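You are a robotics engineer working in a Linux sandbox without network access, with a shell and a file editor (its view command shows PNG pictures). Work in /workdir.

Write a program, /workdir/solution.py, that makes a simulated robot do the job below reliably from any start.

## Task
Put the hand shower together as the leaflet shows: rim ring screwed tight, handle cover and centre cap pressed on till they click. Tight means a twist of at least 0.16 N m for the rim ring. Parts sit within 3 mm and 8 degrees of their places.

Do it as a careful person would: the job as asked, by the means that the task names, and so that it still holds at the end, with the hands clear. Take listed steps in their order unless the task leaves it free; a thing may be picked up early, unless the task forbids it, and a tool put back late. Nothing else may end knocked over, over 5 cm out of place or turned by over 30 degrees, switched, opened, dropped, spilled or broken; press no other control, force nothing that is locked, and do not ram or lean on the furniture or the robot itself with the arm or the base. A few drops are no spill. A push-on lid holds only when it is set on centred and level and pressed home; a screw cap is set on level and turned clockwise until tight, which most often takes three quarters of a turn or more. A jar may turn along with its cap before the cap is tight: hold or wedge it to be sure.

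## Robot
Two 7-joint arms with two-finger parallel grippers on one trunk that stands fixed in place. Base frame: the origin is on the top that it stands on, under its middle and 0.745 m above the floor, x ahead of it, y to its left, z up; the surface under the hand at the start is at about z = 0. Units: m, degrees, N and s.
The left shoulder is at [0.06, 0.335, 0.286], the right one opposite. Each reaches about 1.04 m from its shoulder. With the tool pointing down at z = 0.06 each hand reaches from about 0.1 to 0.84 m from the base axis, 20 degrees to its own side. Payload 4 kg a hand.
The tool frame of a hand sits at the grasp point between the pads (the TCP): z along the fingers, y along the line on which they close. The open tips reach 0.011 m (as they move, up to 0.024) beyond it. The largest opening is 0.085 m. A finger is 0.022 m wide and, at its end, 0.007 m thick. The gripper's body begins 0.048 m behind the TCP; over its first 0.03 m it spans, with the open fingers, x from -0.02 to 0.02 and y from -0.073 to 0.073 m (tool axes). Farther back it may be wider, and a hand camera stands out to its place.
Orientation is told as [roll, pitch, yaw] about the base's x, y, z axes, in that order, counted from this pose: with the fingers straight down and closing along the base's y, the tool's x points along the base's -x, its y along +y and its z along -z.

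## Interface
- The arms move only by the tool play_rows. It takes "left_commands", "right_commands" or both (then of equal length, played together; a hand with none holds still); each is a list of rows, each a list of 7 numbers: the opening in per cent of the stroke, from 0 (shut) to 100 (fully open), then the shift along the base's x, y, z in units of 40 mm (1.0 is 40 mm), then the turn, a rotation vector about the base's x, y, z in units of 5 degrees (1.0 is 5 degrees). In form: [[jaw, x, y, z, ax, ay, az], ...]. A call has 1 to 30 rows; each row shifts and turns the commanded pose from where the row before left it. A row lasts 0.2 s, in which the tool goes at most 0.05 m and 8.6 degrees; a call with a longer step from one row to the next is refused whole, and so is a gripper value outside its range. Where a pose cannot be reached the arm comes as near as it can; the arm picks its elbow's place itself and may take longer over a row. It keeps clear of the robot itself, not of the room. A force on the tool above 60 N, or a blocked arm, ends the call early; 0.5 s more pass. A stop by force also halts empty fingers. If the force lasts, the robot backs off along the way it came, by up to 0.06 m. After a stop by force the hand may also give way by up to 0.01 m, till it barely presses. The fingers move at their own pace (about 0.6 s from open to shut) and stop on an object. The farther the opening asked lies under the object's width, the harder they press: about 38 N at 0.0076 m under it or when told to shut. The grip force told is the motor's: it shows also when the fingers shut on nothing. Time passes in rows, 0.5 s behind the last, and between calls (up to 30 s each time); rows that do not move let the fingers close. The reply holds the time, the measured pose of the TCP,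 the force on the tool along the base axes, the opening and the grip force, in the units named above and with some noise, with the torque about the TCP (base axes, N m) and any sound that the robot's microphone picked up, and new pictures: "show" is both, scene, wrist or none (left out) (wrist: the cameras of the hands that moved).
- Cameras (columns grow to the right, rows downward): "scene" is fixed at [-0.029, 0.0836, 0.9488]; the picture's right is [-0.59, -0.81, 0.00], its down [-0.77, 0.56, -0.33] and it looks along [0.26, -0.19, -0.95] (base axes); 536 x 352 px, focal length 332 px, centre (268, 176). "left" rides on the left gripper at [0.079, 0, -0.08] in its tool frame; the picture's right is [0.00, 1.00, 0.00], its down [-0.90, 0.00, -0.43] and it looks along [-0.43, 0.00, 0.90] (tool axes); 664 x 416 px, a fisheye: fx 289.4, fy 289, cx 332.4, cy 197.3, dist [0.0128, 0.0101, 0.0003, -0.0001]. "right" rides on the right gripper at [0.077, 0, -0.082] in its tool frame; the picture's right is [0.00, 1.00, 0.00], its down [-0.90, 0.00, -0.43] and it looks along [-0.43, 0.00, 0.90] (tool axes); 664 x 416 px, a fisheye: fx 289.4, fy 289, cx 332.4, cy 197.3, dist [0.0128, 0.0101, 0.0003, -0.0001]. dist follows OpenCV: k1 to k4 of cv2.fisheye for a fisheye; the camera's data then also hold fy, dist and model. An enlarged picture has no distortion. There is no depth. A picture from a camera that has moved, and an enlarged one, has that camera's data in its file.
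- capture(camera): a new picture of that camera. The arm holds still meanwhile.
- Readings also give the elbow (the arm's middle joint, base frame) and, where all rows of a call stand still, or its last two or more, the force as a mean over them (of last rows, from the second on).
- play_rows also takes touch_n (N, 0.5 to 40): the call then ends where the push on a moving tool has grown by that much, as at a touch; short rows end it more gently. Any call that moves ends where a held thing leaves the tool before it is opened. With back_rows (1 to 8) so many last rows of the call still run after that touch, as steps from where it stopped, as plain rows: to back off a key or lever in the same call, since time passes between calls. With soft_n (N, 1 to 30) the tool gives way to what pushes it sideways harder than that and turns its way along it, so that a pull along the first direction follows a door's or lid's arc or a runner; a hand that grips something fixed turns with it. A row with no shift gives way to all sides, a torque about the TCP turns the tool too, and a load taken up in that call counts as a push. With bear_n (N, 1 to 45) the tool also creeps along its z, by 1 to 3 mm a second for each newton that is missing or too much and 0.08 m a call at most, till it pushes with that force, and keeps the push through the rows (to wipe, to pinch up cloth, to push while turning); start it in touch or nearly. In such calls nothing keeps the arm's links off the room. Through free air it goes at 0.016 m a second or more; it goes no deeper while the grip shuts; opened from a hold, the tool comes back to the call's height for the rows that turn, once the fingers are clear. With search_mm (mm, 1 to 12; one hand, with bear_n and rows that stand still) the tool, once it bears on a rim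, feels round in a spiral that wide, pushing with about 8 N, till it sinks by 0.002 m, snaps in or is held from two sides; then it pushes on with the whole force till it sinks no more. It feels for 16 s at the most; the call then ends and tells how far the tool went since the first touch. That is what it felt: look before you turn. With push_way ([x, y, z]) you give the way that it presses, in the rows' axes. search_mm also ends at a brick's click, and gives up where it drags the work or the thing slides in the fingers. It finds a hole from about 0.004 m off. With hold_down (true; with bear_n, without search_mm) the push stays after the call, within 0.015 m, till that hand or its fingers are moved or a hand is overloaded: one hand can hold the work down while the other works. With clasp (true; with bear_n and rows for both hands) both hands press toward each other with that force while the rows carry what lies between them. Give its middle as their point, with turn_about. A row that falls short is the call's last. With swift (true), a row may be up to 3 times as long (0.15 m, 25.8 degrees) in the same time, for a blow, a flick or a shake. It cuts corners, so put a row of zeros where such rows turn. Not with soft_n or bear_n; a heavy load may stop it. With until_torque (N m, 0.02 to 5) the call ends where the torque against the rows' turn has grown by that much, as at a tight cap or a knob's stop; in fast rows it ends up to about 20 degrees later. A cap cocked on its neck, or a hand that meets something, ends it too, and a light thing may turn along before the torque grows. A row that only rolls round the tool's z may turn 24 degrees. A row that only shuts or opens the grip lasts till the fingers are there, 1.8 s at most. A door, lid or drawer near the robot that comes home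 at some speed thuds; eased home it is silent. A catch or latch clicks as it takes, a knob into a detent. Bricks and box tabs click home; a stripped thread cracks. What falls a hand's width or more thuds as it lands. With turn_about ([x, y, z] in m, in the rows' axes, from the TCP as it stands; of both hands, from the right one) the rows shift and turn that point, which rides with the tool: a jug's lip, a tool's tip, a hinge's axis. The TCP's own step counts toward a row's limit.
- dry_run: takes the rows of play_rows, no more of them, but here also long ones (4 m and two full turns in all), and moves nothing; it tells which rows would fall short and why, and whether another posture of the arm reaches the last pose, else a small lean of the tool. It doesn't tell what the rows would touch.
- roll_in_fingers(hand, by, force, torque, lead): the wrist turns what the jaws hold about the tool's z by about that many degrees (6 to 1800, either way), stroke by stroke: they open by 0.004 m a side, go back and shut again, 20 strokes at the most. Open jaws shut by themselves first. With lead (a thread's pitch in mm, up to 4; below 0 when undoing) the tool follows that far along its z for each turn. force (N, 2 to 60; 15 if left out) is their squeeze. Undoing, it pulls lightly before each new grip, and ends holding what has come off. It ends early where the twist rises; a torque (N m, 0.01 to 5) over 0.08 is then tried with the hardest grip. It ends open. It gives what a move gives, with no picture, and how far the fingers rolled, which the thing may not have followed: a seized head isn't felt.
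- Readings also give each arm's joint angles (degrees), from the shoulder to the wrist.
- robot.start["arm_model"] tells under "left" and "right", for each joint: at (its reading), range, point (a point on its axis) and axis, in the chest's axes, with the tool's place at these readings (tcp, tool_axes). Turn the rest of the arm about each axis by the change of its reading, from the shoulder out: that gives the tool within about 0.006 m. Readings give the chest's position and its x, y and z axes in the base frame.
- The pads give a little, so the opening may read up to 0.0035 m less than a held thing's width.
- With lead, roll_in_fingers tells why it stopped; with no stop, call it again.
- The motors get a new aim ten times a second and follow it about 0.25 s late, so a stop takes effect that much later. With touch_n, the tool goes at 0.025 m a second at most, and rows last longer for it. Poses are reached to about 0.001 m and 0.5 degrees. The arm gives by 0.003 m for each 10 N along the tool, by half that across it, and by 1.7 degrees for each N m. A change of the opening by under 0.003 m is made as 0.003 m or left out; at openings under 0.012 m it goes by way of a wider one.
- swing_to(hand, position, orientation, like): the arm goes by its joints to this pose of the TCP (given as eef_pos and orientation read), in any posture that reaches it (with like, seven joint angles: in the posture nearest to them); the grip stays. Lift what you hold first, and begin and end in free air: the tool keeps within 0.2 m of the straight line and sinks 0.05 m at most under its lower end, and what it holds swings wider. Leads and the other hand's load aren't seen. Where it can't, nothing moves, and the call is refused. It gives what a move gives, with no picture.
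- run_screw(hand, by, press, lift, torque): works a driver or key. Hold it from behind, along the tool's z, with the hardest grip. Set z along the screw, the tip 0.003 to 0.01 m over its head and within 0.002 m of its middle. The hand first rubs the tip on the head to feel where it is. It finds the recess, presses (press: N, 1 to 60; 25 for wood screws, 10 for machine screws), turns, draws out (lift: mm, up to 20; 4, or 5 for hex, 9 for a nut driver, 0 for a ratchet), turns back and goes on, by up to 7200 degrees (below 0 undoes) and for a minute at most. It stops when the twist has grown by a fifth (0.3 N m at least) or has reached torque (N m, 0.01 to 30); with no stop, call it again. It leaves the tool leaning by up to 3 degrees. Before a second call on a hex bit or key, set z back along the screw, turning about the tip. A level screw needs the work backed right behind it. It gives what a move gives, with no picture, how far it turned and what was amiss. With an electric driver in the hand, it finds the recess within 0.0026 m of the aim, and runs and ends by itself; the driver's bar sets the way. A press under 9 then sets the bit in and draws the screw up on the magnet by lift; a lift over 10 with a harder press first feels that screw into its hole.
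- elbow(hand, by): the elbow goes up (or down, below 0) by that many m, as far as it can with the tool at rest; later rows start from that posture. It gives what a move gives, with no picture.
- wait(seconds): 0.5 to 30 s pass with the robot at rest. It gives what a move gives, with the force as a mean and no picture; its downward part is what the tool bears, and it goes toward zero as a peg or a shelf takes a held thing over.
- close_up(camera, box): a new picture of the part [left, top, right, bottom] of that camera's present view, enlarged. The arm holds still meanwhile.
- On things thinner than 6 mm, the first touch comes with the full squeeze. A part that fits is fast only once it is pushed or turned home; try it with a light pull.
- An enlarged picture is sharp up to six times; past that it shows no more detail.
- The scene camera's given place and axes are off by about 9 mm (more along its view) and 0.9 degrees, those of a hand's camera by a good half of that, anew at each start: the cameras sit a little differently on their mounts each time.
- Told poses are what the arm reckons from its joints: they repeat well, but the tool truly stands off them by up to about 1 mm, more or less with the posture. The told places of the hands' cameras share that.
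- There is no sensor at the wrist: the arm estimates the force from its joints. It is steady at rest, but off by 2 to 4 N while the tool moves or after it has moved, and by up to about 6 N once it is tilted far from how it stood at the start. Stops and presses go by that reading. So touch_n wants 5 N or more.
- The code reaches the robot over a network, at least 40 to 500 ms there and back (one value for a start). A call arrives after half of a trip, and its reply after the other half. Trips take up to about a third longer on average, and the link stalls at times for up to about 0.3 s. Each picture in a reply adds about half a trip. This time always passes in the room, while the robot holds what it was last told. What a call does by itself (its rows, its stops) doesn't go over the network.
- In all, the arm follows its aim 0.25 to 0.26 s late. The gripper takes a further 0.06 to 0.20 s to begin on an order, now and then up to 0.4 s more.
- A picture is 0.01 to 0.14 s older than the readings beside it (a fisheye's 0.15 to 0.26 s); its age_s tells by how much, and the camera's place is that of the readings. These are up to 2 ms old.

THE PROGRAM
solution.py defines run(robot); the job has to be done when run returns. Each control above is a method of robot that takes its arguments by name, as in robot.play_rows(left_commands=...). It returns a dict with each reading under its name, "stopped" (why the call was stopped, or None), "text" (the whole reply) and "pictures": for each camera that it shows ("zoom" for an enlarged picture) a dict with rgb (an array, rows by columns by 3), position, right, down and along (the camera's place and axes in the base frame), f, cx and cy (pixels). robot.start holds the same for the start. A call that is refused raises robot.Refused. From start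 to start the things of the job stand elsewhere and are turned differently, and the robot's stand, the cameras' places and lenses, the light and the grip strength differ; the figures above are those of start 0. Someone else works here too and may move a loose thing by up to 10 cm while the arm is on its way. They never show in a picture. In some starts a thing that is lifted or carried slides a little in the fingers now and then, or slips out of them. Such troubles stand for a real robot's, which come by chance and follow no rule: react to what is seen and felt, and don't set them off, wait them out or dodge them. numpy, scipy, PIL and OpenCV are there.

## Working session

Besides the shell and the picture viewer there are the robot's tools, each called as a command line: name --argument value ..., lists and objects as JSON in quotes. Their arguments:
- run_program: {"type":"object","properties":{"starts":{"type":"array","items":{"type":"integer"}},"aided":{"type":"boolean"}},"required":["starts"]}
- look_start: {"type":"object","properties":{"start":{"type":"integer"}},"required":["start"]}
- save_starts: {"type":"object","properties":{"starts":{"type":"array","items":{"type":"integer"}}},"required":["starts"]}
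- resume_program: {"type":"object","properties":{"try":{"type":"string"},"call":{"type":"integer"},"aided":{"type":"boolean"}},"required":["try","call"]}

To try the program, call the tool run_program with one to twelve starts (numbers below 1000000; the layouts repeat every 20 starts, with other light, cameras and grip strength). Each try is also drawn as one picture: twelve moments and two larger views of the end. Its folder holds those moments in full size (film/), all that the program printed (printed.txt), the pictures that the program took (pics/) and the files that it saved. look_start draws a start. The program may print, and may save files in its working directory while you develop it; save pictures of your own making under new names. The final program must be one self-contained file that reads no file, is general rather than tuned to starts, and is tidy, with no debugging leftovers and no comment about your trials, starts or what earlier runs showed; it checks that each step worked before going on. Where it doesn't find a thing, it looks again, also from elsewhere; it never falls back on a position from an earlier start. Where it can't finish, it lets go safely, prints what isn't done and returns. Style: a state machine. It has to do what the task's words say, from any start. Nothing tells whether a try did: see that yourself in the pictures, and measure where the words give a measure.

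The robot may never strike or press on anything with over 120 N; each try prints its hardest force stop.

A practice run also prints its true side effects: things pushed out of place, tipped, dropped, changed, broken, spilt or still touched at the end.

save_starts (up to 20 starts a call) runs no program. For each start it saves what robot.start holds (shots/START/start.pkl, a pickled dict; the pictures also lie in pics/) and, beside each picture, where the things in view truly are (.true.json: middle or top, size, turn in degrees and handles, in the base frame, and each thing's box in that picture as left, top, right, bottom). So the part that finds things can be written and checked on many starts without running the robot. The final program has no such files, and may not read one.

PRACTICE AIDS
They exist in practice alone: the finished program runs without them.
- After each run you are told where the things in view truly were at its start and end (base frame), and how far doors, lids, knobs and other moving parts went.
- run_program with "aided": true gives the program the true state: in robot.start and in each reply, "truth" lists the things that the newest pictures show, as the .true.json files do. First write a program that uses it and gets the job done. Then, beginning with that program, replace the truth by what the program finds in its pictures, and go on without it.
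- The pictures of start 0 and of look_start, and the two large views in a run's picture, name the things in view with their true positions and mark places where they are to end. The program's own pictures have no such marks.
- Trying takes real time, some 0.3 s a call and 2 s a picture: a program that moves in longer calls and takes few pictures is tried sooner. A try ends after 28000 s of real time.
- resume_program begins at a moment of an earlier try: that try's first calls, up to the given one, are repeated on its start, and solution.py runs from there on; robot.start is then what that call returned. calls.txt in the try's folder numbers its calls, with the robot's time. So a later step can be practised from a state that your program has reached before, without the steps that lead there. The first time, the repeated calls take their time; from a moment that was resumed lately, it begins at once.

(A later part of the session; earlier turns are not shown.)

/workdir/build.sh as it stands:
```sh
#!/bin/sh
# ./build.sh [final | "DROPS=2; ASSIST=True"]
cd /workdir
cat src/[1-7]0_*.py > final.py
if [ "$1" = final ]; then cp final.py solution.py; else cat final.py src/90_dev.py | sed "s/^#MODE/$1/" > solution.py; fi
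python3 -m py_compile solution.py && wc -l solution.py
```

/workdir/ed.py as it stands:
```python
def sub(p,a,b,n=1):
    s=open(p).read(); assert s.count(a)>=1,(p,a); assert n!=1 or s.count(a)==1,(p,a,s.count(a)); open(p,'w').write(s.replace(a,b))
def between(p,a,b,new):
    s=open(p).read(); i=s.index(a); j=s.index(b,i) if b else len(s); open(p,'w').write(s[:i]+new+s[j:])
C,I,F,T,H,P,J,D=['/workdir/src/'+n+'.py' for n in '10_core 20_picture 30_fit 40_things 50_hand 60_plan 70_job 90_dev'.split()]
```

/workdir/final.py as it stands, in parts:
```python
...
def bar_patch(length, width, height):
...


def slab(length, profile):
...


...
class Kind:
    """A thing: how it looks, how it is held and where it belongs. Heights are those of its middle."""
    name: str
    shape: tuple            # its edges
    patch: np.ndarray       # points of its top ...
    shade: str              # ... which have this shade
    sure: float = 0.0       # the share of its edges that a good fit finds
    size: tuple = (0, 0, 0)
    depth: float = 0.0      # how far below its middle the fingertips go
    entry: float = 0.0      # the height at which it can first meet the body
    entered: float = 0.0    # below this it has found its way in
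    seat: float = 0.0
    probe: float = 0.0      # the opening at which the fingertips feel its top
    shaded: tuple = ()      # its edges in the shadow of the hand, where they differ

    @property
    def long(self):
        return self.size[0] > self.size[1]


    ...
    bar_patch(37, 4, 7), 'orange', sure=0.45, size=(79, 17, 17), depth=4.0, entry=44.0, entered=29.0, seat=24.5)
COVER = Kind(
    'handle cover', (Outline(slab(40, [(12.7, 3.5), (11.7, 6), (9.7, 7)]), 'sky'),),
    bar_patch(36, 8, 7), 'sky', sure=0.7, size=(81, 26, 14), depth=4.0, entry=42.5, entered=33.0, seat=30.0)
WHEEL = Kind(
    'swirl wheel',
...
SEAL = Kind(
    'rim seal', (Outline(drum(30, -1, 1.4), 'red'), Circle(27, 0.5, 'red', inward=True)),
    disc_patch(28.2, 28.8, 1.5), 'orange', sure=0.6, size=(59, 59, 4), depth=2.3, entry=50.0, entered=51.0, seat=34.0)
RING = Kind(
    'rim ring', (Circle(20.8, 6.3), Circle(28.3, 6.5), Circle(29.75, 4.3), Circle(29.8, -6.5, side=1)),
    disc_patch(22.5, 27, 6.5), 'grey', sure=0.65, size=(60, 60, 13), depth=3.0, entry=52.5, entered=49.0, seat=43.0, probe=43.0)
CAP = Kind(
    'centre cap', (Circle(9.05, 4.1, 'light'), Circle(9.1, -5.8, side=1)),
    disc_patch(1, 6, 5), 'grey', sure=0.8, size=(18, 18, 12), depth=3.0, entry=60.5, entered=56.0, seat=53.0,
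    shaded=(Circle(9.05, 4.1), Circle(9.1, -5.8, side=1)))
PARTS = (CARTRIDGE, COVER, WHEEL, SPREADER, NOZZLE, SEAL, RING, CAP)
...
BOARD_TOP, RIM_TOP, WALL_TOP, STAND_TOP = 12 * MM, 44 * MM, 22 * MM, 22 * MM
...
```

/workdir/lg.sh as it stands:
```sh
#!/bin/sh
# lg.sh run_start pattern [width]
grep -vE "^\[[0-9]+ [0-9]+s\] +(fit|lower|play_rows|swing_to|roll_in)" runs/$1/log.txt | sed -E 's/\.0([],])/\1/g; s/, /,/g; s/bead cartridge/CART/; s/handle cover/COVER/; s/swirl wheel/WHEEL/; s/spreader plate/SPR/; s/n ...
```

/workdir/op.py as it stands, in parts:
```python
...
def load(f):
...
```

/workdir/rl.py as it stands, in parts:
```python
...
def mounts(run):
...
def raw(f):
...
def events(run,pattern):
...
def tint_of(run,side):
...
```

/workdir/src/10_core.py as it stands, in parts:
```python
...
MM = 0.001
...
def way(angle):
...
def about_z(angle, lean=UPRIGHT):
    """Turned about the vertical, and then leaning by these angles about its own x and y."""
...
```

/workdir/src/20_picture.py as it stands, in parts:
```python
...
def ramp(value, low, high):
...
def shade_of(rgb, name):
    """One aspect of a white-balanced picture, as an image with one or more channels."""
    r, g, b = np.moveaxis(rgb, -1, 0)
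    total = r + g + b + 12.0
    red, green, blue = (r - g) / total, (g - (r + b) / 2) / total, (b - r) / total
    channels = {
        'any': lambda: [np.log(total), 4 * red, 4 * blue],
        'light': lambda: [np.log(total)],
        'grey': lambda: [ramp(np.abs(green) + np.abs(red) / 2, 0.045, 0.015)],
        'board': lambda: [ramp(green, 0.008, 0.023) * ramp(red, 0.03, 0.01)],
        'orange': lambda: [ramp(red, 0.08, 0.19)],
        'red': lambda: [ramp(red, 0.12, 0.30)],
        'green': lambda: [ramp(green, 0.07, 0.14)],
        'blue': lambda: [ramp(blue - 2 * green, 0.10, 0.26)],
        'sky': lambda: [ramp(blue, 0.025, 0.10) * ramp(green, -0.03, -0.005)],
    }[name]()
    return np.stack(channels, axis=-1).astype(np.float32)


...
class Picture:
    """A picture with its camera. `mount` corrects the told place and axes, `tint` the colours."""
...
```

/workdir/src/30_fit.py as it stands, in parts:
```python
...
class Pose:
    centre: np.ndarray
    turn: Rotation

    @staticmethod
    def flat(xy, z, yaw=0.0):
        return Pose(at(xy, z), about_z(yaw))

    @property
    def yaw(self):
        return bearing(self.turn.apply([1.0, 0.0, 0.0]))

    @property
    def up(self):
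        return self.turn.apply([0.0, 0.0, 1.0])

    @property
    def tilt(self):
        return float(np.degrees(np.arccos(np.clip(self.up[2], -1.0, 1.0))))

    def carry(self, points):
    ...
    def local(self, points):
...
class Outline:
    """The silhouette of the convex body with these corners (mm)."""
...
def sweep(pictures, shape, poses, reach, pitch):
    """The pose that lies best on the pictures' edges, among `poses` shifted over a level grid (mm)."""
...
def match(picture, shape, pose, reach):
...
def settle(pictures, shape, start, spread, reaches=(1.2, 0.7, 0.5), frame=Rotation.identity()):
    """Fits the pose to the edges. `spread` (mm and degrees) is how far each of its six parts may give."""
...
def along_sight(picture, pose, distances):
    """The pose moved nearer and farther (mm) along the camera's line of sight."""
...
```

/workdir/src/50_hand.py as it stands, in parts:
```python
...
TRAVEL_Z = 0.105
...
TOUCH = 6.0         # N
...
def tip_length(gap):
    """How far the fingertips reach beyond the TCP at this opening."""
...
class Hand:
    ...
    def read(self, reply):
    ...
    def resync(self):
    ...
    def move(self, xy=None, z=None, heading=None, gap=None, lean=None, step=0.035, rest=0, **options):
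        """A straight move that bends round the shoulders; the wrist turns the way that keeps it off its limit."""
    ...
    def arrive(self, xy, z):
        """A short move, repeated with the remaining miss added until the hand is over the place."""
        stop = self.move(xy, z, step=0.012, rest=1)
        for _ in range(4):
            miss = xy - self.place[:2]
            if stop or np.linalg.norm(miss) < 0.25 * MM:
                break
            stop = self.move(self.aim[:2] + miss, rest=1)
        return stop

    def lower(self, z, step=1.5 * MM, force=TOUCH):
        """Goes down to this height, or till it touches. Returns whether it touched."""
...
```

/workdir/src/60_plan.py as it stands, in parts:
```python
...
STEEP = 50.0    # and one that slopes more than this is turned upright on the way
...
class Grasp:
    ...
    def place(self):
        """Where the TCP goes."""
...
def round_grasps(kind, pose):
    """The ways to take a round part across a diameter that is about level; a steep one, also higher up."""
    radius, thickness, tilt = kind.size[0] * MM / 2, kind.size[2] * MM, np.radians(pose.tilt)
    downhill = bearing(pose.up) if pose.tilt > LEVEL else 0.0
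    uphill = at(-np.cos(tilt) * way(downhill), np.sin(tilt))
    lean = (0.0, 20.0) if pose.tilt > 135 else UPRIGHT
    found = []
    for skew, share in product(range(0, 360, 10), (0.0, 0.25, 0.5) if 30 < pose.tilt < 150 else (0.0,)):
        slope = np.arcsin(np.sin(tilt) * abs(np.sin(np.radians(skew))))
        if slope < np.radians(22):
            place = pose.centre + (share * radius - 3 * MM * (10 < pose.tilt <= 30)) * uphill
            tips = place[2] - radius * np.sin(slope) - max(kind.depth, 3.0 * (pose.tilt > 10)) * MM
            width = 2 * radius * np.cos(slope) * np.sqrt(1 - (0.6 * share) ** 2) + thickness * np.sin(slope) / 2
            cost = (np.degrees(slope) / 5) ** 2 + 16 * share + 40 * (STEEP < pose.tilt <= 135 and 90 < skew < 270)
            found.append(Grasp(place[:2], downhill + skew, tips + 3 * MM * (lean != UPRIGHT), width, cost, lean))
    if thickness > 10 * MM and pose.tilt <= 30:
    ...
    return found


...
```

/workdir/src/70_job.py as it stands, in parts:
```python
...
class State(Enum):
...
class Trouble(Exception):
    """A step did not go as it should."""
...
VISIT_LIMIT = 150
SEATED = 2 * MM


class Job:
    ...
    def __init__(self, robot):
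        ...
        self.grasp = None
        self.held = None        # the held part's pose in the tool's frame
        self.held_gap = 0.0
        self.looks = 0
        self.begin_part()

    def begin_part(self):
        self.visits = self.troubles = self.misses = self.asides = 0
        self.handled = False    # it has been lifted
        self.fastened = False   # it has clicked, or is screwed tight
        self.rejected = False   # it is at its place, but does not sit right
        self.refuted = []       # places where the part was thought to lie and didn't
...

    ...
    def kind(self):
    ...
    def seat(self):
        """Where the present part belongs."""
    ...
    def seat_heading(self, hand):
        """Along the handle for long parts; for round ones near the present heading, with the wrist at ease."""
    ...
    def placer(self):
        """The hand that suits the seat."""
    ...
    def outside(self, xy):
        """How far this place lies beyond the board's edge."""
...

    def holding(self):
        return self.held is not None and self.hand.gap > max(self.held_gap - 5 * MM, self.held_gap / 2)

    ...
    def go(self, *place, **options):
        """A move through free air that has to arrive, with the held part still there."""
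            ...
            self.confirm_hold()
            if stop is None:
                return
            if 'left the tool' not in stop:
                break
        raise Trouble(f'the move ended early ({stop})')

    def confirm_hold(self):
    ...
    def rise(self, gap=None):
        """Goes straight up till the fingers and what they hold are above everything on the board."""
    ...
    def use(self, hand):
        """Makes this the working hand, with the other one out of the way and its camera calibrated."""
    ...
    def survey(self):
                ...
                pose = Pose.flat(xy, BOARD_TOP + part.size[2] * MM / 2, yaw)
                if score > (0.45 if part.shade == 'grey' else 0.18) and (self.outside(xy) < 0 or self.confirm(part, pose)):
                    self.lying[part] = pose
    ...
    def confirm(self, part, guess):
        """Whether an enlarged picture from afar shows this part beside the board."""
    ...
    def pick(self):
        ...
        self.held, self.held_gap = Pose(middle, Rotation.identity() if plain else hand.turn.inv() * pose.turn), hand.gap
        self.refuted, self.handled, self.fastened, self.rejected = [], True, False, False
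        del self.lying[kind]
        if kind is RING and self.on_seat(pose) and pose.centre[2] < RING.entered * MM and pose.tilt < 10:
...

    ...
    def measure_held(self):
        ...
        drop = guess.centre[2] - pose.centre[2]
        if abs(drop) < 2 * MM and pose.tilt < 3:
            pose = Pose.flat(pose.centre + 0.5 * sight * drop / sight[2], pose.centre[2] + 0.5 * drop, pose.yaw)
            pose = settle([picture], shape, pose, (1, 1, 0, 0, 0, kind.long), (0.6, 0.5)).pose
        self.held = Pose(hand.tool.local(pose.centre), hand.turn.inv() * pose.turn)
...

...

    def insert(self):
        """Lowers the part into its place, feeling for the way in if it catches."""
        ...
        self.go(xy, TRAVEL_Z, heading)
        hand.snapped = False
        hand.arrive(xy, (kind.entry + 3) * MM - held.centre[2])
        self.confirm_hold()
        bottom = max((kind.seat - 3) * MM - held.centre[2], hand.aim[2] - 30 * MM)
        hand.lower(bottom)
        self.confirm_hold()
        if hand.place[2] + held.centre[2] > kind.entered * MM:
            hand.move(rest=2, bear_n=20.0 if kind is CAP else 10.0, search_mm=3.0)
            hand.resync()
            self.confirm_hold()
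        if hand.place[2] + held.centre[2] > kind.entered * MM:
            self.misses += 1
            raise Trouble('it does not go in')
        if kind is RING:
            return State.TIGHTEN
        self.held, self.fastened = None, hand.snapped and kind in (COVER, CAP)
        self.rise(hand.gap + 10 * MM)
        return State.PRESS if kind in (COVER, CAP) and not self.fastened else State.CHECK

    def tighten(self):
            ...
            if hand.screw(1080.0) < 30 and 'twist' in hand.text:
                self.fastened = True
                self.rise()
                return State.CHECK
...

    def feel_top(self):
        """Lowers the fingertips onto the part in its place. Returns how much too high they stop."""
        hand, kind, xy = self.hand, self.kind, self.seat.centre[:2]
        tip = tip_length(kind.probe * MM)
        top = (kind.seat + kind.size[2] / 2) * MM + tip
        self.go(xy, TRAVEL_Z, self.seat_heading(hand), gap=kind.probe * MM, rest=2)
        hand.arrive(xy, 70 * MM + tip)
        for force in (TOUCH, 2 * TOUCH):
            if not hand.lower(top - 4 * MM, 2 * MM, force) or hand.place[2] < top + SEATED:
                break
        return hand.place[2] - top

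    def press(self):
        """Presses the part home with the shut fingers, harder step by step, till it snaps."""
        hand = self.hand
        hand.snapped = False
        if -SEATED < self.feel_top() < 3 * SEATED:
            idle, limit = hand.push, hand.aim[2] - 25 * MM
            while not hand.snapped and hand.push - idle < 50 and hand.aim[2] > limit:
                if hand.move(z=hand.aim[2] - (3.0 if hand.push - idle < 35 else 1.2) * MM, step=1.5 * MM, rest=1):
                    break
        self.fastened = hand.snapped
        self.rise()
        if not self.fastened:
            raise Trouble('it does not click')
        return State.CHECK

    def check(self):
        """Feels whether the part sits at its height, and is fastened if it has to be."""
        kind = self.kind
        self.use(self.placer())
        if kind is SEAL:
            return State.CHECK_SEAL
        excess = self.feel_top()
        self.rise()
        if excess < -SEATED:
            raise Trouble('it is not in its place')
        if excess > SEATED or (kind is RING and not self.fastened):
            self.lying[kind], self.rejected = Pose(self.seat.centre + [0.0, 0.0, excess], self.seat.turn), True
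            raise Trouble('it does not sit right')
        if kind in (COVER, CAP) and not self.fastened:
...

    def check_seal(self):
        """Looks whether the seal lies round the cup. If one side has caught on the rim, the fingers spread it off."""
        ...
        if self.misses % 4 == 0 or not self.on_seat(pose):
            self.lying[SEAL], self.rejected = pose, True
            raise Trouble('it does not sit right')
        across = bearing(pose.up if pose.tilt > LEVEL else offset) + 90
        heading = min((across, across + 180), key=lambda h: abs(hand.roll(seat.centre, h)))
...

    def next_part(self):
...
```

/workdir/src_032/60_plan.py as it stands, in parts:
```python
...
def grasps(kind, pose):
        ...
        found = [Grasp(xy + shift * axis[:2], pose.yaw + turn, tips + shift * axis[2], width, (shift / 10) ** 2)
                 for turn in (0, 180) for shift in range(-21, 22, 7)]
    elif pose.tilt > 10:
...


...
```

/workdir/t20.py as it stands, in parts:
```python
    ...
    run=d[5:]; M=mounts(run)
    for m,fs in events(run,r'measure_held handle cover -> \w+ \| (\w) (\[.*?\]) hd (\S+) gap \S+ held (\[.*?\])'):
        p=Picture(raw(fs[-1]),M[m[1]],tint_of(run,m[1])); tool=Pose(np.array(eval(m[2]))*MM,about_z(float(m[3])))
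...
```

```bash
cd /workdir; ls runs | tail -15 | tr '\n' ' '; du -sh runs; df -h . | tail -1
```

```text
033_start53 033_start56 035_start52 036_start45 036_start60 036_start63 036_start65 036_start66 036_start69 036_start70 036_start71 036_start72 036_start73 036_start74 036_start76 2.6G	runs
/dev/vda        252G  4.1G   78G   5% /
```

```bash
cd /workdir; for s in 60 63 65 66 69 70 71 72 73 74 76 45; do echo "== $s"; grep -n "" runs/036_start$s/log.txt | awk '/measure_held handle cover/{f=1} /approach swirl/{f=0} f' | grep -E "lower|insert|press|feel_top|measure_held" | grep -v " fit " | sed -E 's/^[0-9]+:\[[0-9]+ [0-9]+s\] +//; s/handle cover/COVER/; s/\| [lr] \[[^]]*\] hd -?[0-9]+ gap [0-9.]+//; s/lower from \[[^]]*\] to/lower/; s/at \[[^]]*\]//' | cut -c1-110 | head -7; done
```

```text
== 60
measure_held COVER -> True  held [-2.7, -0.2, -22.6] tilt 0.5 yaw 0.0 TRUE [190.0, -48.0, 85.0] tilt 0 yaw 90.
lower 49.6: touch=True  tips 39.4 part z 41.1
insert COVER -> PRESS   TRUE [243.0, -121.0, 31.0] tilt 0 yaw 90.0
lower 57.7: touch=True  tips 37.3
feel_top COVER -> 0.3   TRUE [243.0, -121.0, 31.0] tilt 0 yaw 90.0
press COVER -> !! it does not click   TRUE [243.0, -122.0, 30.0] tilt 12 yaw 90.0
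lower 57.7: touch=False  tips 35.6
== 63
measure_held COVER -> True  held [14.1, 0.7, -20.4] tilt 0.0 yaw -0.1 TRUE [355.0, -158.0, 84.0] tilt 0 yaw 13
lower 47.4: touch=True  tips 27.2 part z 31.1
insert COVER -> PRESS   TRUE [361.0, -234.0, 31.0] tilt 0 yaw 135.0
lower 57.7: touch=True  tips 37.3
feel_top COVER -> 0.3   TRUE [361.0, -234.0, 31.0] tilt 0 yaw 135.0
press COVER -> CHECK   TRUE [361.0, -234.0, 30.0] tilt 0 yaw 135.0
lower 57.7: touch=True  tips 36.0
== 65
measure_held COVER -> True  held [-1.5, 0.2, -22.0] tilt 1.2 yaw 0.2 TRUE [380.0, -112.0, 85.0] tilt 0 yaw 136
lower 49.0: touch=True  tips 37.3 part z 39.6
insert COVER -> PRESS   TRUE [397.0, -200.0, 31.0] tilt 0 yaw 135.0
lower 57.7: touch=True  tips 37.2
feel_top COVER -> 0.2   TRUE [397.0, -200.0, 31.0] tilt 0 yaw 135.0
press COVER -> CHECK   TRUE [397.0, -199.0, 30.0] tilt 0 yaw 135.0
lower 57.7: touch=False  tips 35.9
== 66
measure_held COVER -> True  held [-0.3, 0.6, -21.0] tilt 0.1 yaw 0.2 TRUE [347.0, -147.0, 84.0] tilt 0 yaw 134
lower 48.0: touch=True  tips 27.3 part z 30.6
insert COVER -> PRESS   TRUE [362.0, -235.0, 31.0] tilt 0 yaw 135.0
lower 57.7: touch=True  tips 37.2
feel_top COVER -> 0.2   TRUE [362.0, -235.0, 31.0] tilt 0 yaw 135.0
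press COVER -> CHECK   TRUE [362.0, -235.0, 30.0] tilt 0 yaw 135.0
lower 57.7: touch=True  tips 36.1
== 69
measure_held COVER -> True  held [-8.3, 1.0, -20.9] tilt 0.0 yaw 0.4 TRUE [376.0, -106.0, 84.0] tilt 0 yaw 135
lower 47.9: touch=True  tips 27.9 part z 31.3
insert COVER -> PRESS   TRUE [397.0, -199.0, 31.0] tilt 0 yaw 135.0
lower 57.7: touch=True  tips 36.1
feel_top COVER -> -0.9   TRUE [397.0, -199.0, 31.0] tilt 0 yaw 135.0
press COVER -> CHECK   TRUE [397.0, -199.0, 30.0] tilt 0 yaw 135.0
lower 57.7: touch=True  tips 35.3
== 70
measure_held COVER -> True  held [-1.0, -0.4, -22.4] tilt 1.8 yaw -0.3 TRUE [310.0, -183.0, 84.0] tilt 0 yaw 1
lower 49.4: touch=True  tips 38.7 part z 40.6
insert COVER -> PRESS   TRUE [397.0, -199.0, 31.0] tilt 0 yaw 135.0
lower 57.7: touch=True  tips 38.0
feel_top COVER -> 1.0   TRUE [397.0, -199.0, 31.0] tilt 0 yaw 135.0
press COVER -> CHECK   TRUE [397.0, -199.0, 30.0] tilt 0 yaw 135.0
lower 57.7: touch=False  tips 36.7
== 71
measure_held COVER -> True  held [0.5, -0.4, -20.6] tilt 0.3 yaw 0.2 TRUE [380.0, -114.0, 85.0] tilt 0 yaw 135
lower 47.6: touch=True  tips 26.8 part z 30.5
insert COVER -> PRESS   TRUE [397.0, -199.0, 31.0] tilt 0 yaw 135.0
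lower 57.7: touch=True  tips 37.1
feel_top COVER -> 0.1   TRUE [397.0, -199.0, 31.0] tilt 0 yaw 135.0
press COVER -> CHECK   TRUE [397.0, -199.0, 30.0] tilt 0 yaw 135.0
lower 57.7: touch=True  tips 35.9
== 72
measure_held COVER -> True  held [-15.5, -0.3, -21.2] tilt 0.2 yaw -0.2 TRUE [189.0, -135.0, 85.0] tilt 0 yaw 
lower 48.2: touch=True  tips 37.9 part z 41.0
insert COVER -> PRESS   TRUE [240.0, -221.0, 31.0] tilt 0 yaw -90.0
lower 57.7: touch=True  tips 37.4
feel_top COVER -> 0.4   TRUE [240.0, -221.0, 31.0] tilt 0 yaw -90.0
press COVER -> CHECK   TRUE [240.0, -221.0, 30.0] tilt 0 yaw -90.0
lower 57.7: touch=False  tips 36.3
== 73
measure_held COVER -> True  held [-0.8, -0.9, -22.1] tilt 0.1 yaw -0.4 TRUE [189.0, -47.0, 84.0] tilt 0 yaw 90
lower 49.1: touch=True  tips 28.1 part z 30.3
insert COVER -> PRESS   TRUE [240.0, -122.0, 31.0] tilt 0 yaw 90.0
lower 57.7: touch=True  tips 37.5
feel_top COVER -> 0.5   TRUE [240.0, -122.0, 31.0] tilt 0 yaw 90.0
press COVER -> CHECK   TRUE [240.0, -122.0, 30.0] tilt 0 yaw 90.0
lower 57.7: touch=False  tips 36.2
== 74
measure_held COVER -> True  held [0.3, 0.5, -21.2] tilt 0.3 yaw -0.1 TRUE [310.0, -184.0, 85.0] tilt 0 yaw -45
lower 48.2: touch=True  tips 30.9 part z 34.0
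insert COVER -> !! it does not go in   TRUE [396.0, -197.0, 32.0] tilt 1 yaw -44.0
measure_held COVER -> True  held [-0.4, 0.5, -25.8] tilt 2.3 yaw -0.1 TRUE [311.0, -183.0, 81.0] tilt 1 yaw -4
lower 52.8: touch=True  tips 42.3 part z 40.8
insert COVER -> PRESS   TRUE [396.0, -198.0, 31.0] tilt 0 yaw -45.0
lower 57.7: touch=False  tips 37.3
== 76
measure_held COVER -> True  held [-6.6, -0.1, -20.7] tilt 0.2 yaw -0.5 TRUE [190.0, -41.0, 85.0] tilt 0 yaw -9
lower 47.7: touch=True  tips 26.9 part z 30.5
insert COVER -> PRESS   TRUE [240.0, -122.0, 31.0] tilt 0 yaw -90.0
lower 57.7: touch=True  tips 37.7
feel_top COVER -> 0.7   TRUE [240.0, -122.0, 31.0] tilt 0 yaw -90.0
press COVER -> CHECK   TRUE [240.0, -122.0, 30.0] tilt 0 yaw -90.0
lower 57.7: touch=True  tips 36.2
== 45
measure_held COVER -> True  held [0.4, -0.1, -21.1] tilt 0.2 yaw 0.3 TRUE [383.0, -113.0, 85.0] tilt 0 yaw 135
lower 48.1: touch=True  tips 27.5 part z 30.7
insert COVER -> PRESS   TRUE [397.0, -199.0, 31.0] tilt 0 yaw 135.0
lower 57.7: touch=True  tips 37.6
feel_top COVER -> 0.6   TRUE [397.0, -199.0, 31.0] tilt 0 yaw 135.0
press COVER -> CHECK   TRUE [397.0, -199.0, 30.0] tilt 0 yaw 135.0
lower 57.7: touch=True  tips 36.4
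```

```bash
cd /workdir; cat t19.py; cat op.py; cat t20.py | head -30
```

```text
import re,glob,sys,numpy as np,collections
rows=collections.defaultdict(list)
for f in sorted(sum((glob.glob(f'runs/{r}_*/log.txt') for r in sys.argv[1:]),[])):
    prior=None
    for l in open(f):
        m=re.match(r'\[.*?\] (pick|measure_held) (.*?) -> (\w+) \| (\w) (\[.*?\]) hd (\S+) gap (\S+) held (\[.*?\]) tilt (\S+) yaw (\S+) TRUE (\[.*?\]) tilt (\d+)',l)
        if not m: continue
        w,k,r,h,p,hd,gap,held,tilt,yaw,t,tt=m.groups(); p,held,t=(np.array(eval(x)) for x in (p,held,t)); a=np.radians(float(hd))
        if w=='pick': prior=held; continue
        d=t-p; true=np.array([d[0]*np.cos(a)+d[1]*np.sin(a),-d[0]*np.sin(a)+d[1]*np.cos(a),d[2]])
        rows[k].append((f.split('/')[1][-2:]+h,r[0],held-prior,true-prior,tilt,tt))
for k,v in rows.items():
    print(k)
    print('   '+'\n   '.join(' | '.join(f"{s}{r} m{d[0]:+.1f},{d[1]:+.1f},{d[2]:+.1f} t{t[0]:+.0f},{t[2]:+.0f} {ti}/{tt}" for s,r,d,t,ti,tt in v[i:i+4]) for i in range(0,len(v),4)))
import pickle,glob,re as _re
exec(''.join(open(f).read() for f in sorted(glob.glob('/workdir/src/[1-6]0_*.py'))))
def load(f):
    d=pickle.load(open(f,'rb'))
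    p=Picture(dict(rgb=cv2.imdecode(d['rgb'],1),f=d['f'],fy=d['fy'],cx=d['cx'],cy=d['cy'],dist=d['dist'],model='fisheye' if d['dist'] is not None else None,position=d['place'],right=d['axes'][:,0],down=d['axes'][:,1],along=d['axes'][:,2]),None,d['tint'])
    return p,d
def kind_of(f):
    tag=f.split('_')[-1][:-4]
    return next(k for k in PARTS if k.name.split()[0]+k.name.split()[1][0]==tag)
def mm(v,d=1): return np.round(np.asarray(v)*1000,d).tolist()
def draw(p,shape,pose,col=(0,255,255),im=None):
    im=np.ascontiguousarray(p.rgb[...,::-1].copy()) if im is None else im
    for e in shape:
        for q in traced(p,e,pose)[1]:
            if abs(q).max()<1e4: cv2.circle(im,(int(q[0]*8),int(q[1]*8)),7,col,-1,cv2.LINE_AA,3)
    return im
from rl import *
for d in sorted(glob.glob('runs/036_*')):
    run=d[5:]; M=mounts(run)
    for m,fs in events(run,r'measure_held handle cover -> \w+ \| (\w) (\[.*?\]) hd (\S+) gap \S+ held (\[.*?\])'):
        p=Picture(raw(fs[-1]),M[m[1]],tint_of(run,m[1])); tool=Pose(np.array(eval(m[2]))*MM,about_z(float(m[3])))
        pose=Pose(tool.carry(np.array([0,eval(m[4])[1],-20.3])*MM),tool.turn)
        out=run[-2:]+m[1]
        for x in (-45,-35,0,35,38,39,40,41,42,43,44,47):
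            c=p.colours(pose.carry(np.array([[x,y,7] for y in range(-6,7,2)])*MM)).mean(0); T=c.sum()+12
            out+=f' {(c[2]-c[0])/T*100:4.1f}'
        c=p.colours(pose.carry(bar_patch(30,6,7))).mean(0); print(out,'rgb',c.round(),'g %.3f'%((c[1]-(c[0]+c[2])/2)/c.sum()))
```

```bash
cd /workdir; cat > t21.py <<'E'
from rl import *
import sys
name=sys.argv[1]; kind=next(k for k in PARTS if k.name==name)
cases=[]
for d in sorted(glob.glob('runs/036_*')):
    run=d[5:]; M=mounts(run); tints={}; prior=None
    for m,fs in events(run,r'\] (pick|measure_held) '+name+r' -> \w+ \| (\w) (\[.*?\]) hd (\S+) gap \S+ held (\[.*?\]).*TRUE (\[.*?\])'):
        if m[1]=='pick': prior=np.array(eval(m[5]))*MM; continue
        if m[2] not in tints: tints[m[2]]=tint_of(run,m[2])
        tool=Pose(np.array(eval(m[3]))*MM,about_z(float(m[4])))
        cases.append((run[-2:]+m[2],raw(fs[-1]),M[m[2]],tints[m[2]],tool,prior,tool.local(np.array(eval(m[6]))*MM)))
pickle.dump(cases,open('/tmp/held_%s.pkl'%name.split()[0],'wb'))
E
python3 t21.py "handle cover"; cat > t22.py <<'E'
import op; from op import *
cases=pickle.load(open('/tmp/held_handle.pkl','rb')); kind=COVER; shape=kind.shape
base=op.shade_of
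for lo,hi in ((.025,.10),(.025,.075),(.025,.06),(.02,.05)):
    def sh(rgb,name):
        if name!='sky': return base(rgb,name)
        r,g,b=np.moveaxis(rgb,-1,0); T=r+g+b+12
        return (ramp((b-r)/T,lo,hi)*ramp((g-(r+b)/2)/T,-.03,-.005))[...,None].astype(np.float32)
    op.shade_of=sh; out=[]
    for n,r,mt,ti,tool,prior,true in cases:
        p=Picture(r,mt,ti); guess=Pose(tool.carry(prior),tool.turn)
        rough=sweep([p],shape,along_sight(p,guess,(0,-2,2,4,6,8)),6,.5)
        free=settle([p],shape,rough,(2,2,3,0,4,2),frame=tool.turn); d=(tool.local(free.pose.centre)-true)/MM
        out.append((d[0],d[2],free.pose.tilt,free.support))
    out=np.array(out); print(lo,hi); print(' dx',out[:,0].round(1).tolist()); print(' dz',out[:,1].round(1).tolist()); print(' tilt',out[:,2].round(1).tolist(),'sup',out[:,3].min().round(2),out[:,3].mean().round(2))
print('prior dx',[round((c[5][0]-c[6][0])/MM,1) for c in cases]); print('prior dz',[round((c[5][2]-c[6][2])/MM,1) for c in cases])
E
python3 t22.py | sed 's/np.float64//g'
```

```text
0.025 0.1
 dx [-0.3, -2.5, -0.5, -0.5, -0.8, -1.4, -0.0, -0.8, -1.4, -1.4, -1.2, -0.9, -1.6, -1.4]
 dz [-1.5, -2.6, -1.0, -0.3, -1.4, -2.4, -0.9, -1.5, -1.4, -2.1, -2.2, -1.9, -2.2, -1.5]
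 tilt [0.8, 0.6, 0.3, 0.8, 0.7, 2.1, 0.6, 1.7, 1.5, 1.2, 1.7, 1.7, 2.4, 1.5] sup 0.83 0.91
0.025 0.075
 dx [-0.1, -1.3, -0.3, -0.3, -0.6, -0.1, 0.4, -0.5, -1.0, -1.0, -1.0, -0.7, -1.4, -1.2]
 dz [-1.2, -2.3, -0.9, 0.0, -1.1, -0.3, -0.4, -1.0, -0.7, -1.7, -1.9, -1.6, -1.8, -1.2]
 tilt [0.7, 1.9, 0.3, 0.8, 0.5, 0.6, 0.3, 1.5, 1.0, 1.1, 1.6, 1.5, 2.2, 1.4] sup 0.81 0.92
0.025 0.06
 dx [0.1, -0.9, -0.2, -0.1, -0.4, -0.0, 0.6, -0.3, -0.7, -0.7, -0.8, -0.5, -1.2, -1.0]
 dz [-0.9, -1.7, -0.7, 0.4, -0.8, -0.1, -0.0, -0.5, -0.3, -1.3, -1.6, -1.3, -1.5, -0.9]
 tilt [0.5, 1.5, 0.3, 0.5, 0.5, 0.6, 0.2, 1.2, 0.8, 0.9, 1.5, 1.4, 2.1, 1.3] sup 0.82 0.92
0.02 0.05
 dx [0.3, -0.6, 0.1, 0.1, -0.1, 0.2, 1.0, 0.0, -0.4, -0.3, -0.5, -0.2, -0.9, -0.8]
 dz [-0.5, -1.1, -0.3, 0.9, -0.4, 0.2, 0.4, -0.0, 0.2, -0.9, -1.2, -0.9, -1.0, -0.6]
 tilt [0.4, 1.3, 0.1, 0.2, 0.2, 0.5, 0.0, 1.0, 0.6, 0.7, 1.3, 1.2, 1.8, 1.1] sup 0.84 0.92
prior dx [(0.3), (0.2), (-0.4), (-0.8), (-0.1), (0.5), (0.9), (0.5), (-0.7), (1.2), (0.5), (-0.4), (-1.1), (-0.6)]
prior dz [(-0.6), (-0.3), (0.6), (0.4), (-0.1), (0.5), (0.6), (0.6), (0.2), (-0.2), (-0.1), (-0.0), (3.4), (0.0)]
```

```bash
cd /workdir; cp -r src src_036; cat > /tmp/e.py <<'E'
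import sys; sys.path.insert(0,'/workdir')
from ed import *
sub(I,"""        'sky': lambda: [ramp(blue, 0.025, 0.10) * ramp(green, -0.03, -0.005)],
""","""        'sky': lambda: [ramp(blue, 0.025, 0.10) * ramp(green, -0.03, -0.005)],
        'pale sky': lambda: [ramp(blue, 0.021, 0.052) * ramp(green, -0.03, -0.005)],
""")
sub(T,"""COVER = Kind(
    'handle cover', (Outline(slab(40, [(12.7, 3.5), (11.7, 6), (9.7, 7)]), 'sky'),),
    bar_patch(36, 8, 7), 'sky', sure=0.7, size=(81, 26, 14), depth=4.0, entry=42.5, entered=33.0, seat=30.0)
""","""COVER_ROOF = slab(40, [(12.7, 3.5), (11.7, 6), (9.7, 7)])
COVER = Kind(
    'handle cover', (Outline(COVER_ROOF, 'sky'),),
    bar_patch(36, 8, 7), 'sky', sure=0.7, size=(81, 26, 14), depth=4.0, entry=42.5, entered=36.5, seat=30.0,
    shaded=(Outline(COVER_ROOF, 'pale sky'),))
""")
sub(H,'''    @property
    def heading(self):''','''    def trim(self):
        """In free air, takes the measured height for the commanded one: stops at a touch let the two drift apart."""
        if abs(self.place[2] - self.aim[2]) > MM:
            self.aim[2] = self.place[2]

    @property
    def heading(self):''')
sub(H,'''            miss = xy - self.place[:2]
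            if stop or np.linalg.norm(miss) < 0.25 * MM:
                break
            stop = self.move(self.aim[:2] + miss, rest=1)
''','''            miss = xy - self.place[:2]
            if stop or (np.linalg.norm(miss) < 0.25 * MM and abs(z - self.place[2]) <= MM):
                break
            self.trim()
            stop = self.move(self.aim[:2] + miss, z, rest=1)
''')
sub(J,'''            if stop is None:
                return
''','''            if stop is None:
                self.hand.trim()
                return
''')
sub(J,'''        if abs(drop) < 2 * MM and pose.tilt < 3:
            pose = Pose.flat(pose.centre + 0.5 * sight * drop / sight[2], pose.centre[2] + 0.5 * drop, pose.yaw)
''','''        if abs(drop) < 2.5 * MM and pose.tilt < 3:
            pose = Pose.flat(pose.centre + 0.6 * sight * drop / sight[2], pose.centre[2] + 0.6 * drop, pose.yaw)
''')
between(J,"        hand.snapped = False\n        hand.arrive(xy, (kind.entry","        if kind is RING:\n            return State.TIGHTEN",'''        hand.snapped = False
        for shift in (0, 1, -1, 2, -2, 3, -3) if kind.long else (0,):
            hand.arrive(xy + shift * MM * way(heading), (kind.entry + 3) * MM - held.centre[2])
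            self.confirm_hold()
            hand.lower(max((kind.seat - 3) * MM - held.centre[2], hand.aim[2] - 30 * MM))
            if self.entered():
                break
        if not kind.long and not self.entered():
            hand.move(rest=2, bear_n=20.0 if kind is CAP else 10.0, search_mm=3.0)
            hand.resync()
        if not self.entered():
            self.misses += 1
            raise Trouble('it does not go in')
''')
sub(J,'''    def insert(self):''','''    def entered(self):
        self.confirm_hold()
        return self.hand.place[2] + self.held.centre[2] < self.kind.entered * MM

    def insert(self):''')
sub(J,'''        self.held, self.fastened = None, hand.snapped and kind in (COVER, CAP)
        self.rise(hand.gap + 10 * MM)
        return State.PRESS if kind in (COVER, CAP) and not self.fastened else State.CHECK
''','''        self.held = None
        self.rise(hand.gap + 10 * MM)
        return State.PRESS if kind.clicks and not self.clicked else State.CHECK
''')
sub(J,"        hand.snapped = False\n        for shift in","        for shift in")
sub(J,'''    def holding(self):''','''    @property
    def clicked(self):
        return any(hand.snapped for hand in self.hands)

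    def holding(self):''')
sub(J,"        self.fastened = False   # it has clicked, or is screwed tight\n","        self.screwed = False    # it is screwed tight\n")
sub(J,"        self.refuted, self.handled, self.fastened, self.rejected = [], True, False, False\n","""        self.refuted, self.handled, self.screwed, self.rejected = [], True, False, False
        for other in self.hands:
            other.snapped = False
""")
sub(J,"                self.fastened = True\n","                self.screwed = True\n")
between(J,"    def feel_top(self):","    def check_seal(self):",'''    def feel_top(self):
        """Lowers the fingertips onto the part in its place. Returns how much too high they stop."""
        hand, kind, xy = self.hand, self.kind, self.seat.centre[:2]
        tip = tip_length(kind.probe * MM)
        top = (kind.seat + kind.size[2] / 2) * MM + tip - TIP_GIVE
        self.go(xy, TRAVEL_Z, self.seat_heading(hand), gap=kind.probe * MM, rest=2)
        hand.arrive(xy, 70 * MM + tip)
        for force in (TOUCH, 2 * TOUCH):
            if not hand.lower(top - 5 * MM, 2 * MM, force) or hand.place[2] < top + SEATED:
                break
        return hand.place[2] - top

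    def reject(self, pose, why):
        """Marks the part in its place to be taken out again."""
        self.lying[self.kind], self.rejected = pose, True
        raise Trouble(why)

    def press(self):
        """Presses the part home with the shut fingers, harder step by step, till it snaps."""
        hand = self.hand
        excess = self.feel_top()
        if MISSING < excess < 7 * MM:
            idle, limit = hand.push, hand.aim[2] - 25 * MM
            while not self.clicked and hand.push - idle < 50 and hand.aim[2] > limit:
                if hand.move(z=hand.aim[2] - (3.0 if hand.push - idle < 35 else 1.2) * MM, step=1.5 * MM, rest=1):
                    break
        self.rise()
        if self.clicked:
            return State.CHECK
        self.presses += 1
        if excess > MISSING and self.presses % 2 == 0:
            self.reject(self.seat, 'it does not click')
        raise Trouble('it does not click')

    def check(self):
        """Feels whether the part sits at its height, and is fastened if it has to be."""
        kind = self.kind
        self.use(self.placer())
        if kind is SEAL:
            return State.CHECK_SEAL
        excess = self.feel_top()
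        self.rise()
        if excess < MISSING:
            raise Trouble('it is not in its place')
        if kind.clicks and not self.clicked and excess < 7 * MM:
            return State.PRESS
        if excess > SEATED or (kind is RING and not self.screwed):
            self.reject(Pose(self.seat.centre + [0.0, 0.0, excess], self.seat.turn), 'it does not sit right')
        return self.next_part()

''')
sub(J,'''            self.lying[SEAL], self.rejected = pose, True
            raise Trouble('it does not sit right')
''','''            self.reject(pose, 'it does not sit right')
''')
sub(J,"self.visits = self.troubles = self.misses = self.asides = 0","self.visits = self.troubles = self.misses = self.presses = self.asides = 0")
sub(J,"SEATED = 2 * MM\n","SEATED = 2.2 * MM\nMISSING = -3.0 * MM\nTIP_GIVE = 0.8 * MM\n")
sub(J,"(self.outside(xy) < 0 or self.confirm(part, pose))","(self.outside(xy) < 10 * MM or self.confirm(part, pose))")
sub(T,"    shaded: tuple = ()","    clicks: bool = False\n    shaded: tuple = ()")
sub(T,"entered=36.5, seat=30.0,\n    shaded","entered=36.5, seat=30.0,\n    clicks=True, shaded")
sub(T,"seat=53.0,\n    shaded","seat=53.0,\n    clicks=True, shaded")
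E
python3 /tmp/e.py && ./build.sh && grep -n "fastened" src/*.py; ./lg.sh 036_start65 "WHEEL|TROUBLE" 200 | head -30
```

```text
1684 solution.py
src/70_job.py:549:        """Feels whether the part sits at its height, and is fastened if it has to be."""
[98 245s]   INSPECT d015 WHEEL ok views 2 got [168.9,73.4,14.3] 33 true [169,74,15] 33 body [-257,33]
[98 245s] approach WHEEL -> PICK | r [184.9,14.8,115.9] hd 31 gap 85.3 grasp right hd 135 tips 11.3 cost 1.2 TRUE [169,74,15] tilt 33 yaw -132.0
[108 273s] pick WHEEL -> SET_ASIDE | r [168.9,73.1,106.3] hd 136 gap 45.1 held [-0.8,0,-19.6] tilt 32.7 yaw -128.4 TRUE [170,73,88] tilt 33 yaw -133.0
[114 287s] set_aside WHEEL -> APPROACH | r [240.5,41.6,105.5] hd 61 gap 55.9  TRUE [239,37,16] tilt 0 yaw 153.0
[116 289s]   INSPECT d018 WHEEL ok views 1 got [238.5,36.8,16] 0 true [239,37,16] 0 body [-182,56]
[116 289s] approach WHEEL -> PICK | r [240.5,41.5,105.4] hd 61 gap 85.3 grasp right hd 60 tips 14.8 cost 0.1 TRUE [239,37,16] tilt 0 yaw 153.0
[123 304s] pick WHEEL -> ALIGN | r [238.9,36.8,106.1] hd 61 gap 45.1 held [-0.1,-0,-21] tilt 0.0 yaw 0.0 TRUE [239,37,85] tilt 0 yaw 153.0
[124 306s] find_seat WHEEL -> !! it slipped out of the fingers | r [264,-158,104.9] hd 23 gap 0.0 seat [328.4,-130.8,22] TRUE [265,-144,16] tilt 0 yaw 96.0
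[126 309s] recover WHEEL -> APPROACH | r [263.9,-158,104.9] hd 23 gap 10.0  TRUE [265,-144,16] tilt 0 yaw 96.0
[126 309s] approach WHEEL -> SURVEY | r [263.9,-158,104.9] hd 23 gap 10.0 grasp right hd 60 tips 14.8 cost 0.1 TRUE [265,-144,16] tilt 0 yaw 96.0
[129 312s] confirm WHEEL -> False | r [332.4,-176.8,300.6] hd 45 gap 84.8  TRUE [265,-144,16] tilt 0 yaw 96.0
[129 312s] survey WHEEL -> APPROACH | r [332.4,-176.8,300.6] hd 45 gap 84.8 {'swirl ': [264,-144],'spread': [244,-103],'nozzle': [361,-44],'rim se': [175,-14],'centre': [503,-170]} TRUE [265,-144,16] 
[129 312s]   SURVEY d021 WHEEL ok got [264,-144] yaw 0 true [265,-144,16] tilt 0 yaw 96.0
[131 318s]   INSPECT d022 WHEEL ok views 1 got [264.8,-144.4,16] 0 true [265,-144,16] 0 body [-36,-54]
[131 318s] approach WHEEL -> PICK | r [264,-145.1,105.5] hd -30 gap 84.8 grasp right hd 330 tips 14.8 cost 9.7 TRUE [265,-144,16] tilt 0 yaw 96.0
[141 337s] pick WHEEL -> ALIGN | r [264.4,-143.8,104.8] hd -30 gap 45.6 held [0.5,-0,-21.4] tilt 0.0 yaw 0.0 TRUE [265,-144,84] tilt 0 yaw 96.0
[143 340s] find_seat WHEEL -> None | r [264.1,-157.6,104.9] hd 22 gap 45.6 seat [329.2,-131.3,22] TRUE [265,-157,84] tilt 0 yaw 148.0
[144 340s] measure_held WHEEL -> True | r [264.1,-157.6,104.9] hd 22 gap 45.6 held [0.7,0.1,-21.8] tilt 0.0 yaw 0.0 TRUE [265,-157,84] tilt 0 yaw 148.0
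[153 358s] insert WHEEL -> CHECK | r [327.6,-131.5,105.6] hd 22 gap 55.6  TRUE [330,-130,22] tilt 0 yaw 145.0
[160 373s] feel_top WHEEL -> -0.9 | r [329.1,-131.7,50] hd 22 gap 12.4  TRUE [330,-130,22] tilt 0 yaw 145.0
[161 375s] check WHEEL -> APPROACH | r [329.1,-131.7,104.9] hd 22 gap 12.4  TRUE [330,-130,22] tilt 0 yaw 145.0
```

```bash
cd /workdir; cat > /tmp/e.py <<'E'
import sys; sys.path.insert(0,'/workdir')
from ed import *
sub(P,"""            cost = (np.degrees(slope) / 5) ** 2 + 16 * share + 40 * (STEEP < pose.tilt <= 135 and 90 < skew < 270)
""","""            above = place[2] - radius * np.sin(slope) + thickness / 2 * abs(np.cos(tilt)) - BOARD_TOP
            cost = (np.degrees(slope) / 5) ** 2 + (16 if pose.tilt > STEEP else 30) * share
            cost += (pose.tilt > 10) * max(4 - above / MM, 0.0) ** 2 + 40 * (STEEP < pose.tilt <= 135 and 90 < skew < 270)
""")
E
python3 /tmp/e.py; ./build.sh; for f in runs/03[2-6]_*/log.txt; do python3 - "$f" <<'E'
import sys,re
L=open(sys.argv[1]).read().split('\n')
for i,l in enumerate(L):
    if 'slipped out' in l and not any('DROP' in x for x in L[max(0,i-6):i]) and 'TROUBLE' not in l:
        m=re.match(r'\[(\d+) (\d+)s\] (\w+) (.*?) -> .*\| \w (\[.*?\]).*TRUE (.*)',l)
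        if m: print(sys.argv[1][5:16],m[1],m[3],m[4],m[5],'->',m[6])
E
done
```

```text
1686 solution.py
032_start21 39 pick bead cartridge [511.9, -238.2, 69.4] -> [517.0, -219.0, 21.0] tilt 55 yaw -130.0
032_start21 84 find_seat handle cover [473.4, -242.4, 105.4] -> [503.0, -265.0, 19.0] tilt 0 yaw -160.0
032_start21 249 find_seat rim seal [297.0, -167.2, 105.9] -> [307.0, -123.0, 35.0] tilt 47 yaw -38.0
033_start43 71 pick handle cover [349.5, -103.6, 66.5] -> [353.0, -117.0, 19.0] tilt 0 yaw 103.0
033_start43 294 find_seat spreader plate [239.5, -122.5, 104.9] -> [257.0, -75.0, 24.0] tilt 160 yaw 50.0
033_start43 451 pick rim seal [193.6, -0.6, 63.1] -> [220.0, 8.0, 14.0] tilt 0 yaw -113.0
033_start43 585 pick rim seal [225.4, -134.8, 78.1] -> [209.0, -130.0, 26.0] tilt 26 yaw -106.0
033_start43 715 pick rim seal [274.0, -56.9, 83.0] -> [259.0, -65.0, 25.0] tilt 23 yaw 7.0
033_start43 832 pick rim seal [260.9, -75.6, 109.6] -> [273.0, -69.0, 28.0] tilt 0 yaw 58.0
033_start43 930 set_aside rim ring [365.8, -168.3, 122.5] -> [350.0, -163.0, 29.0] tilt 20 yaw 147.0
033_start46 426 pick rim seal [275.2, -70.1, 104.8] -> [257.0, -78.0, 14.0] tilt 0 yaw -57.0
033_start50 285 pick rim seal [196.9, 22.4, 64.4] -> [131.0, 13.0, 18.0] tilt 15 yaw -149.0
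036_start63 133 insert swirl wheel [294.0, -167.4, 80.6] -> [295.0, -163.0, 53.0] tilt 41 yaw 168.0
036_start63 267 pick rim seal [171.3, -20.0, 105.2] -> [146.0, -41.0, 21.0] tilt 14 yaw -45.0
036_start65 124 find_seat swirl wheel [264.0, -158.0, 104.9] -> [265.0, -144.0, 16.0] tilt 0 yaw 96.0
```

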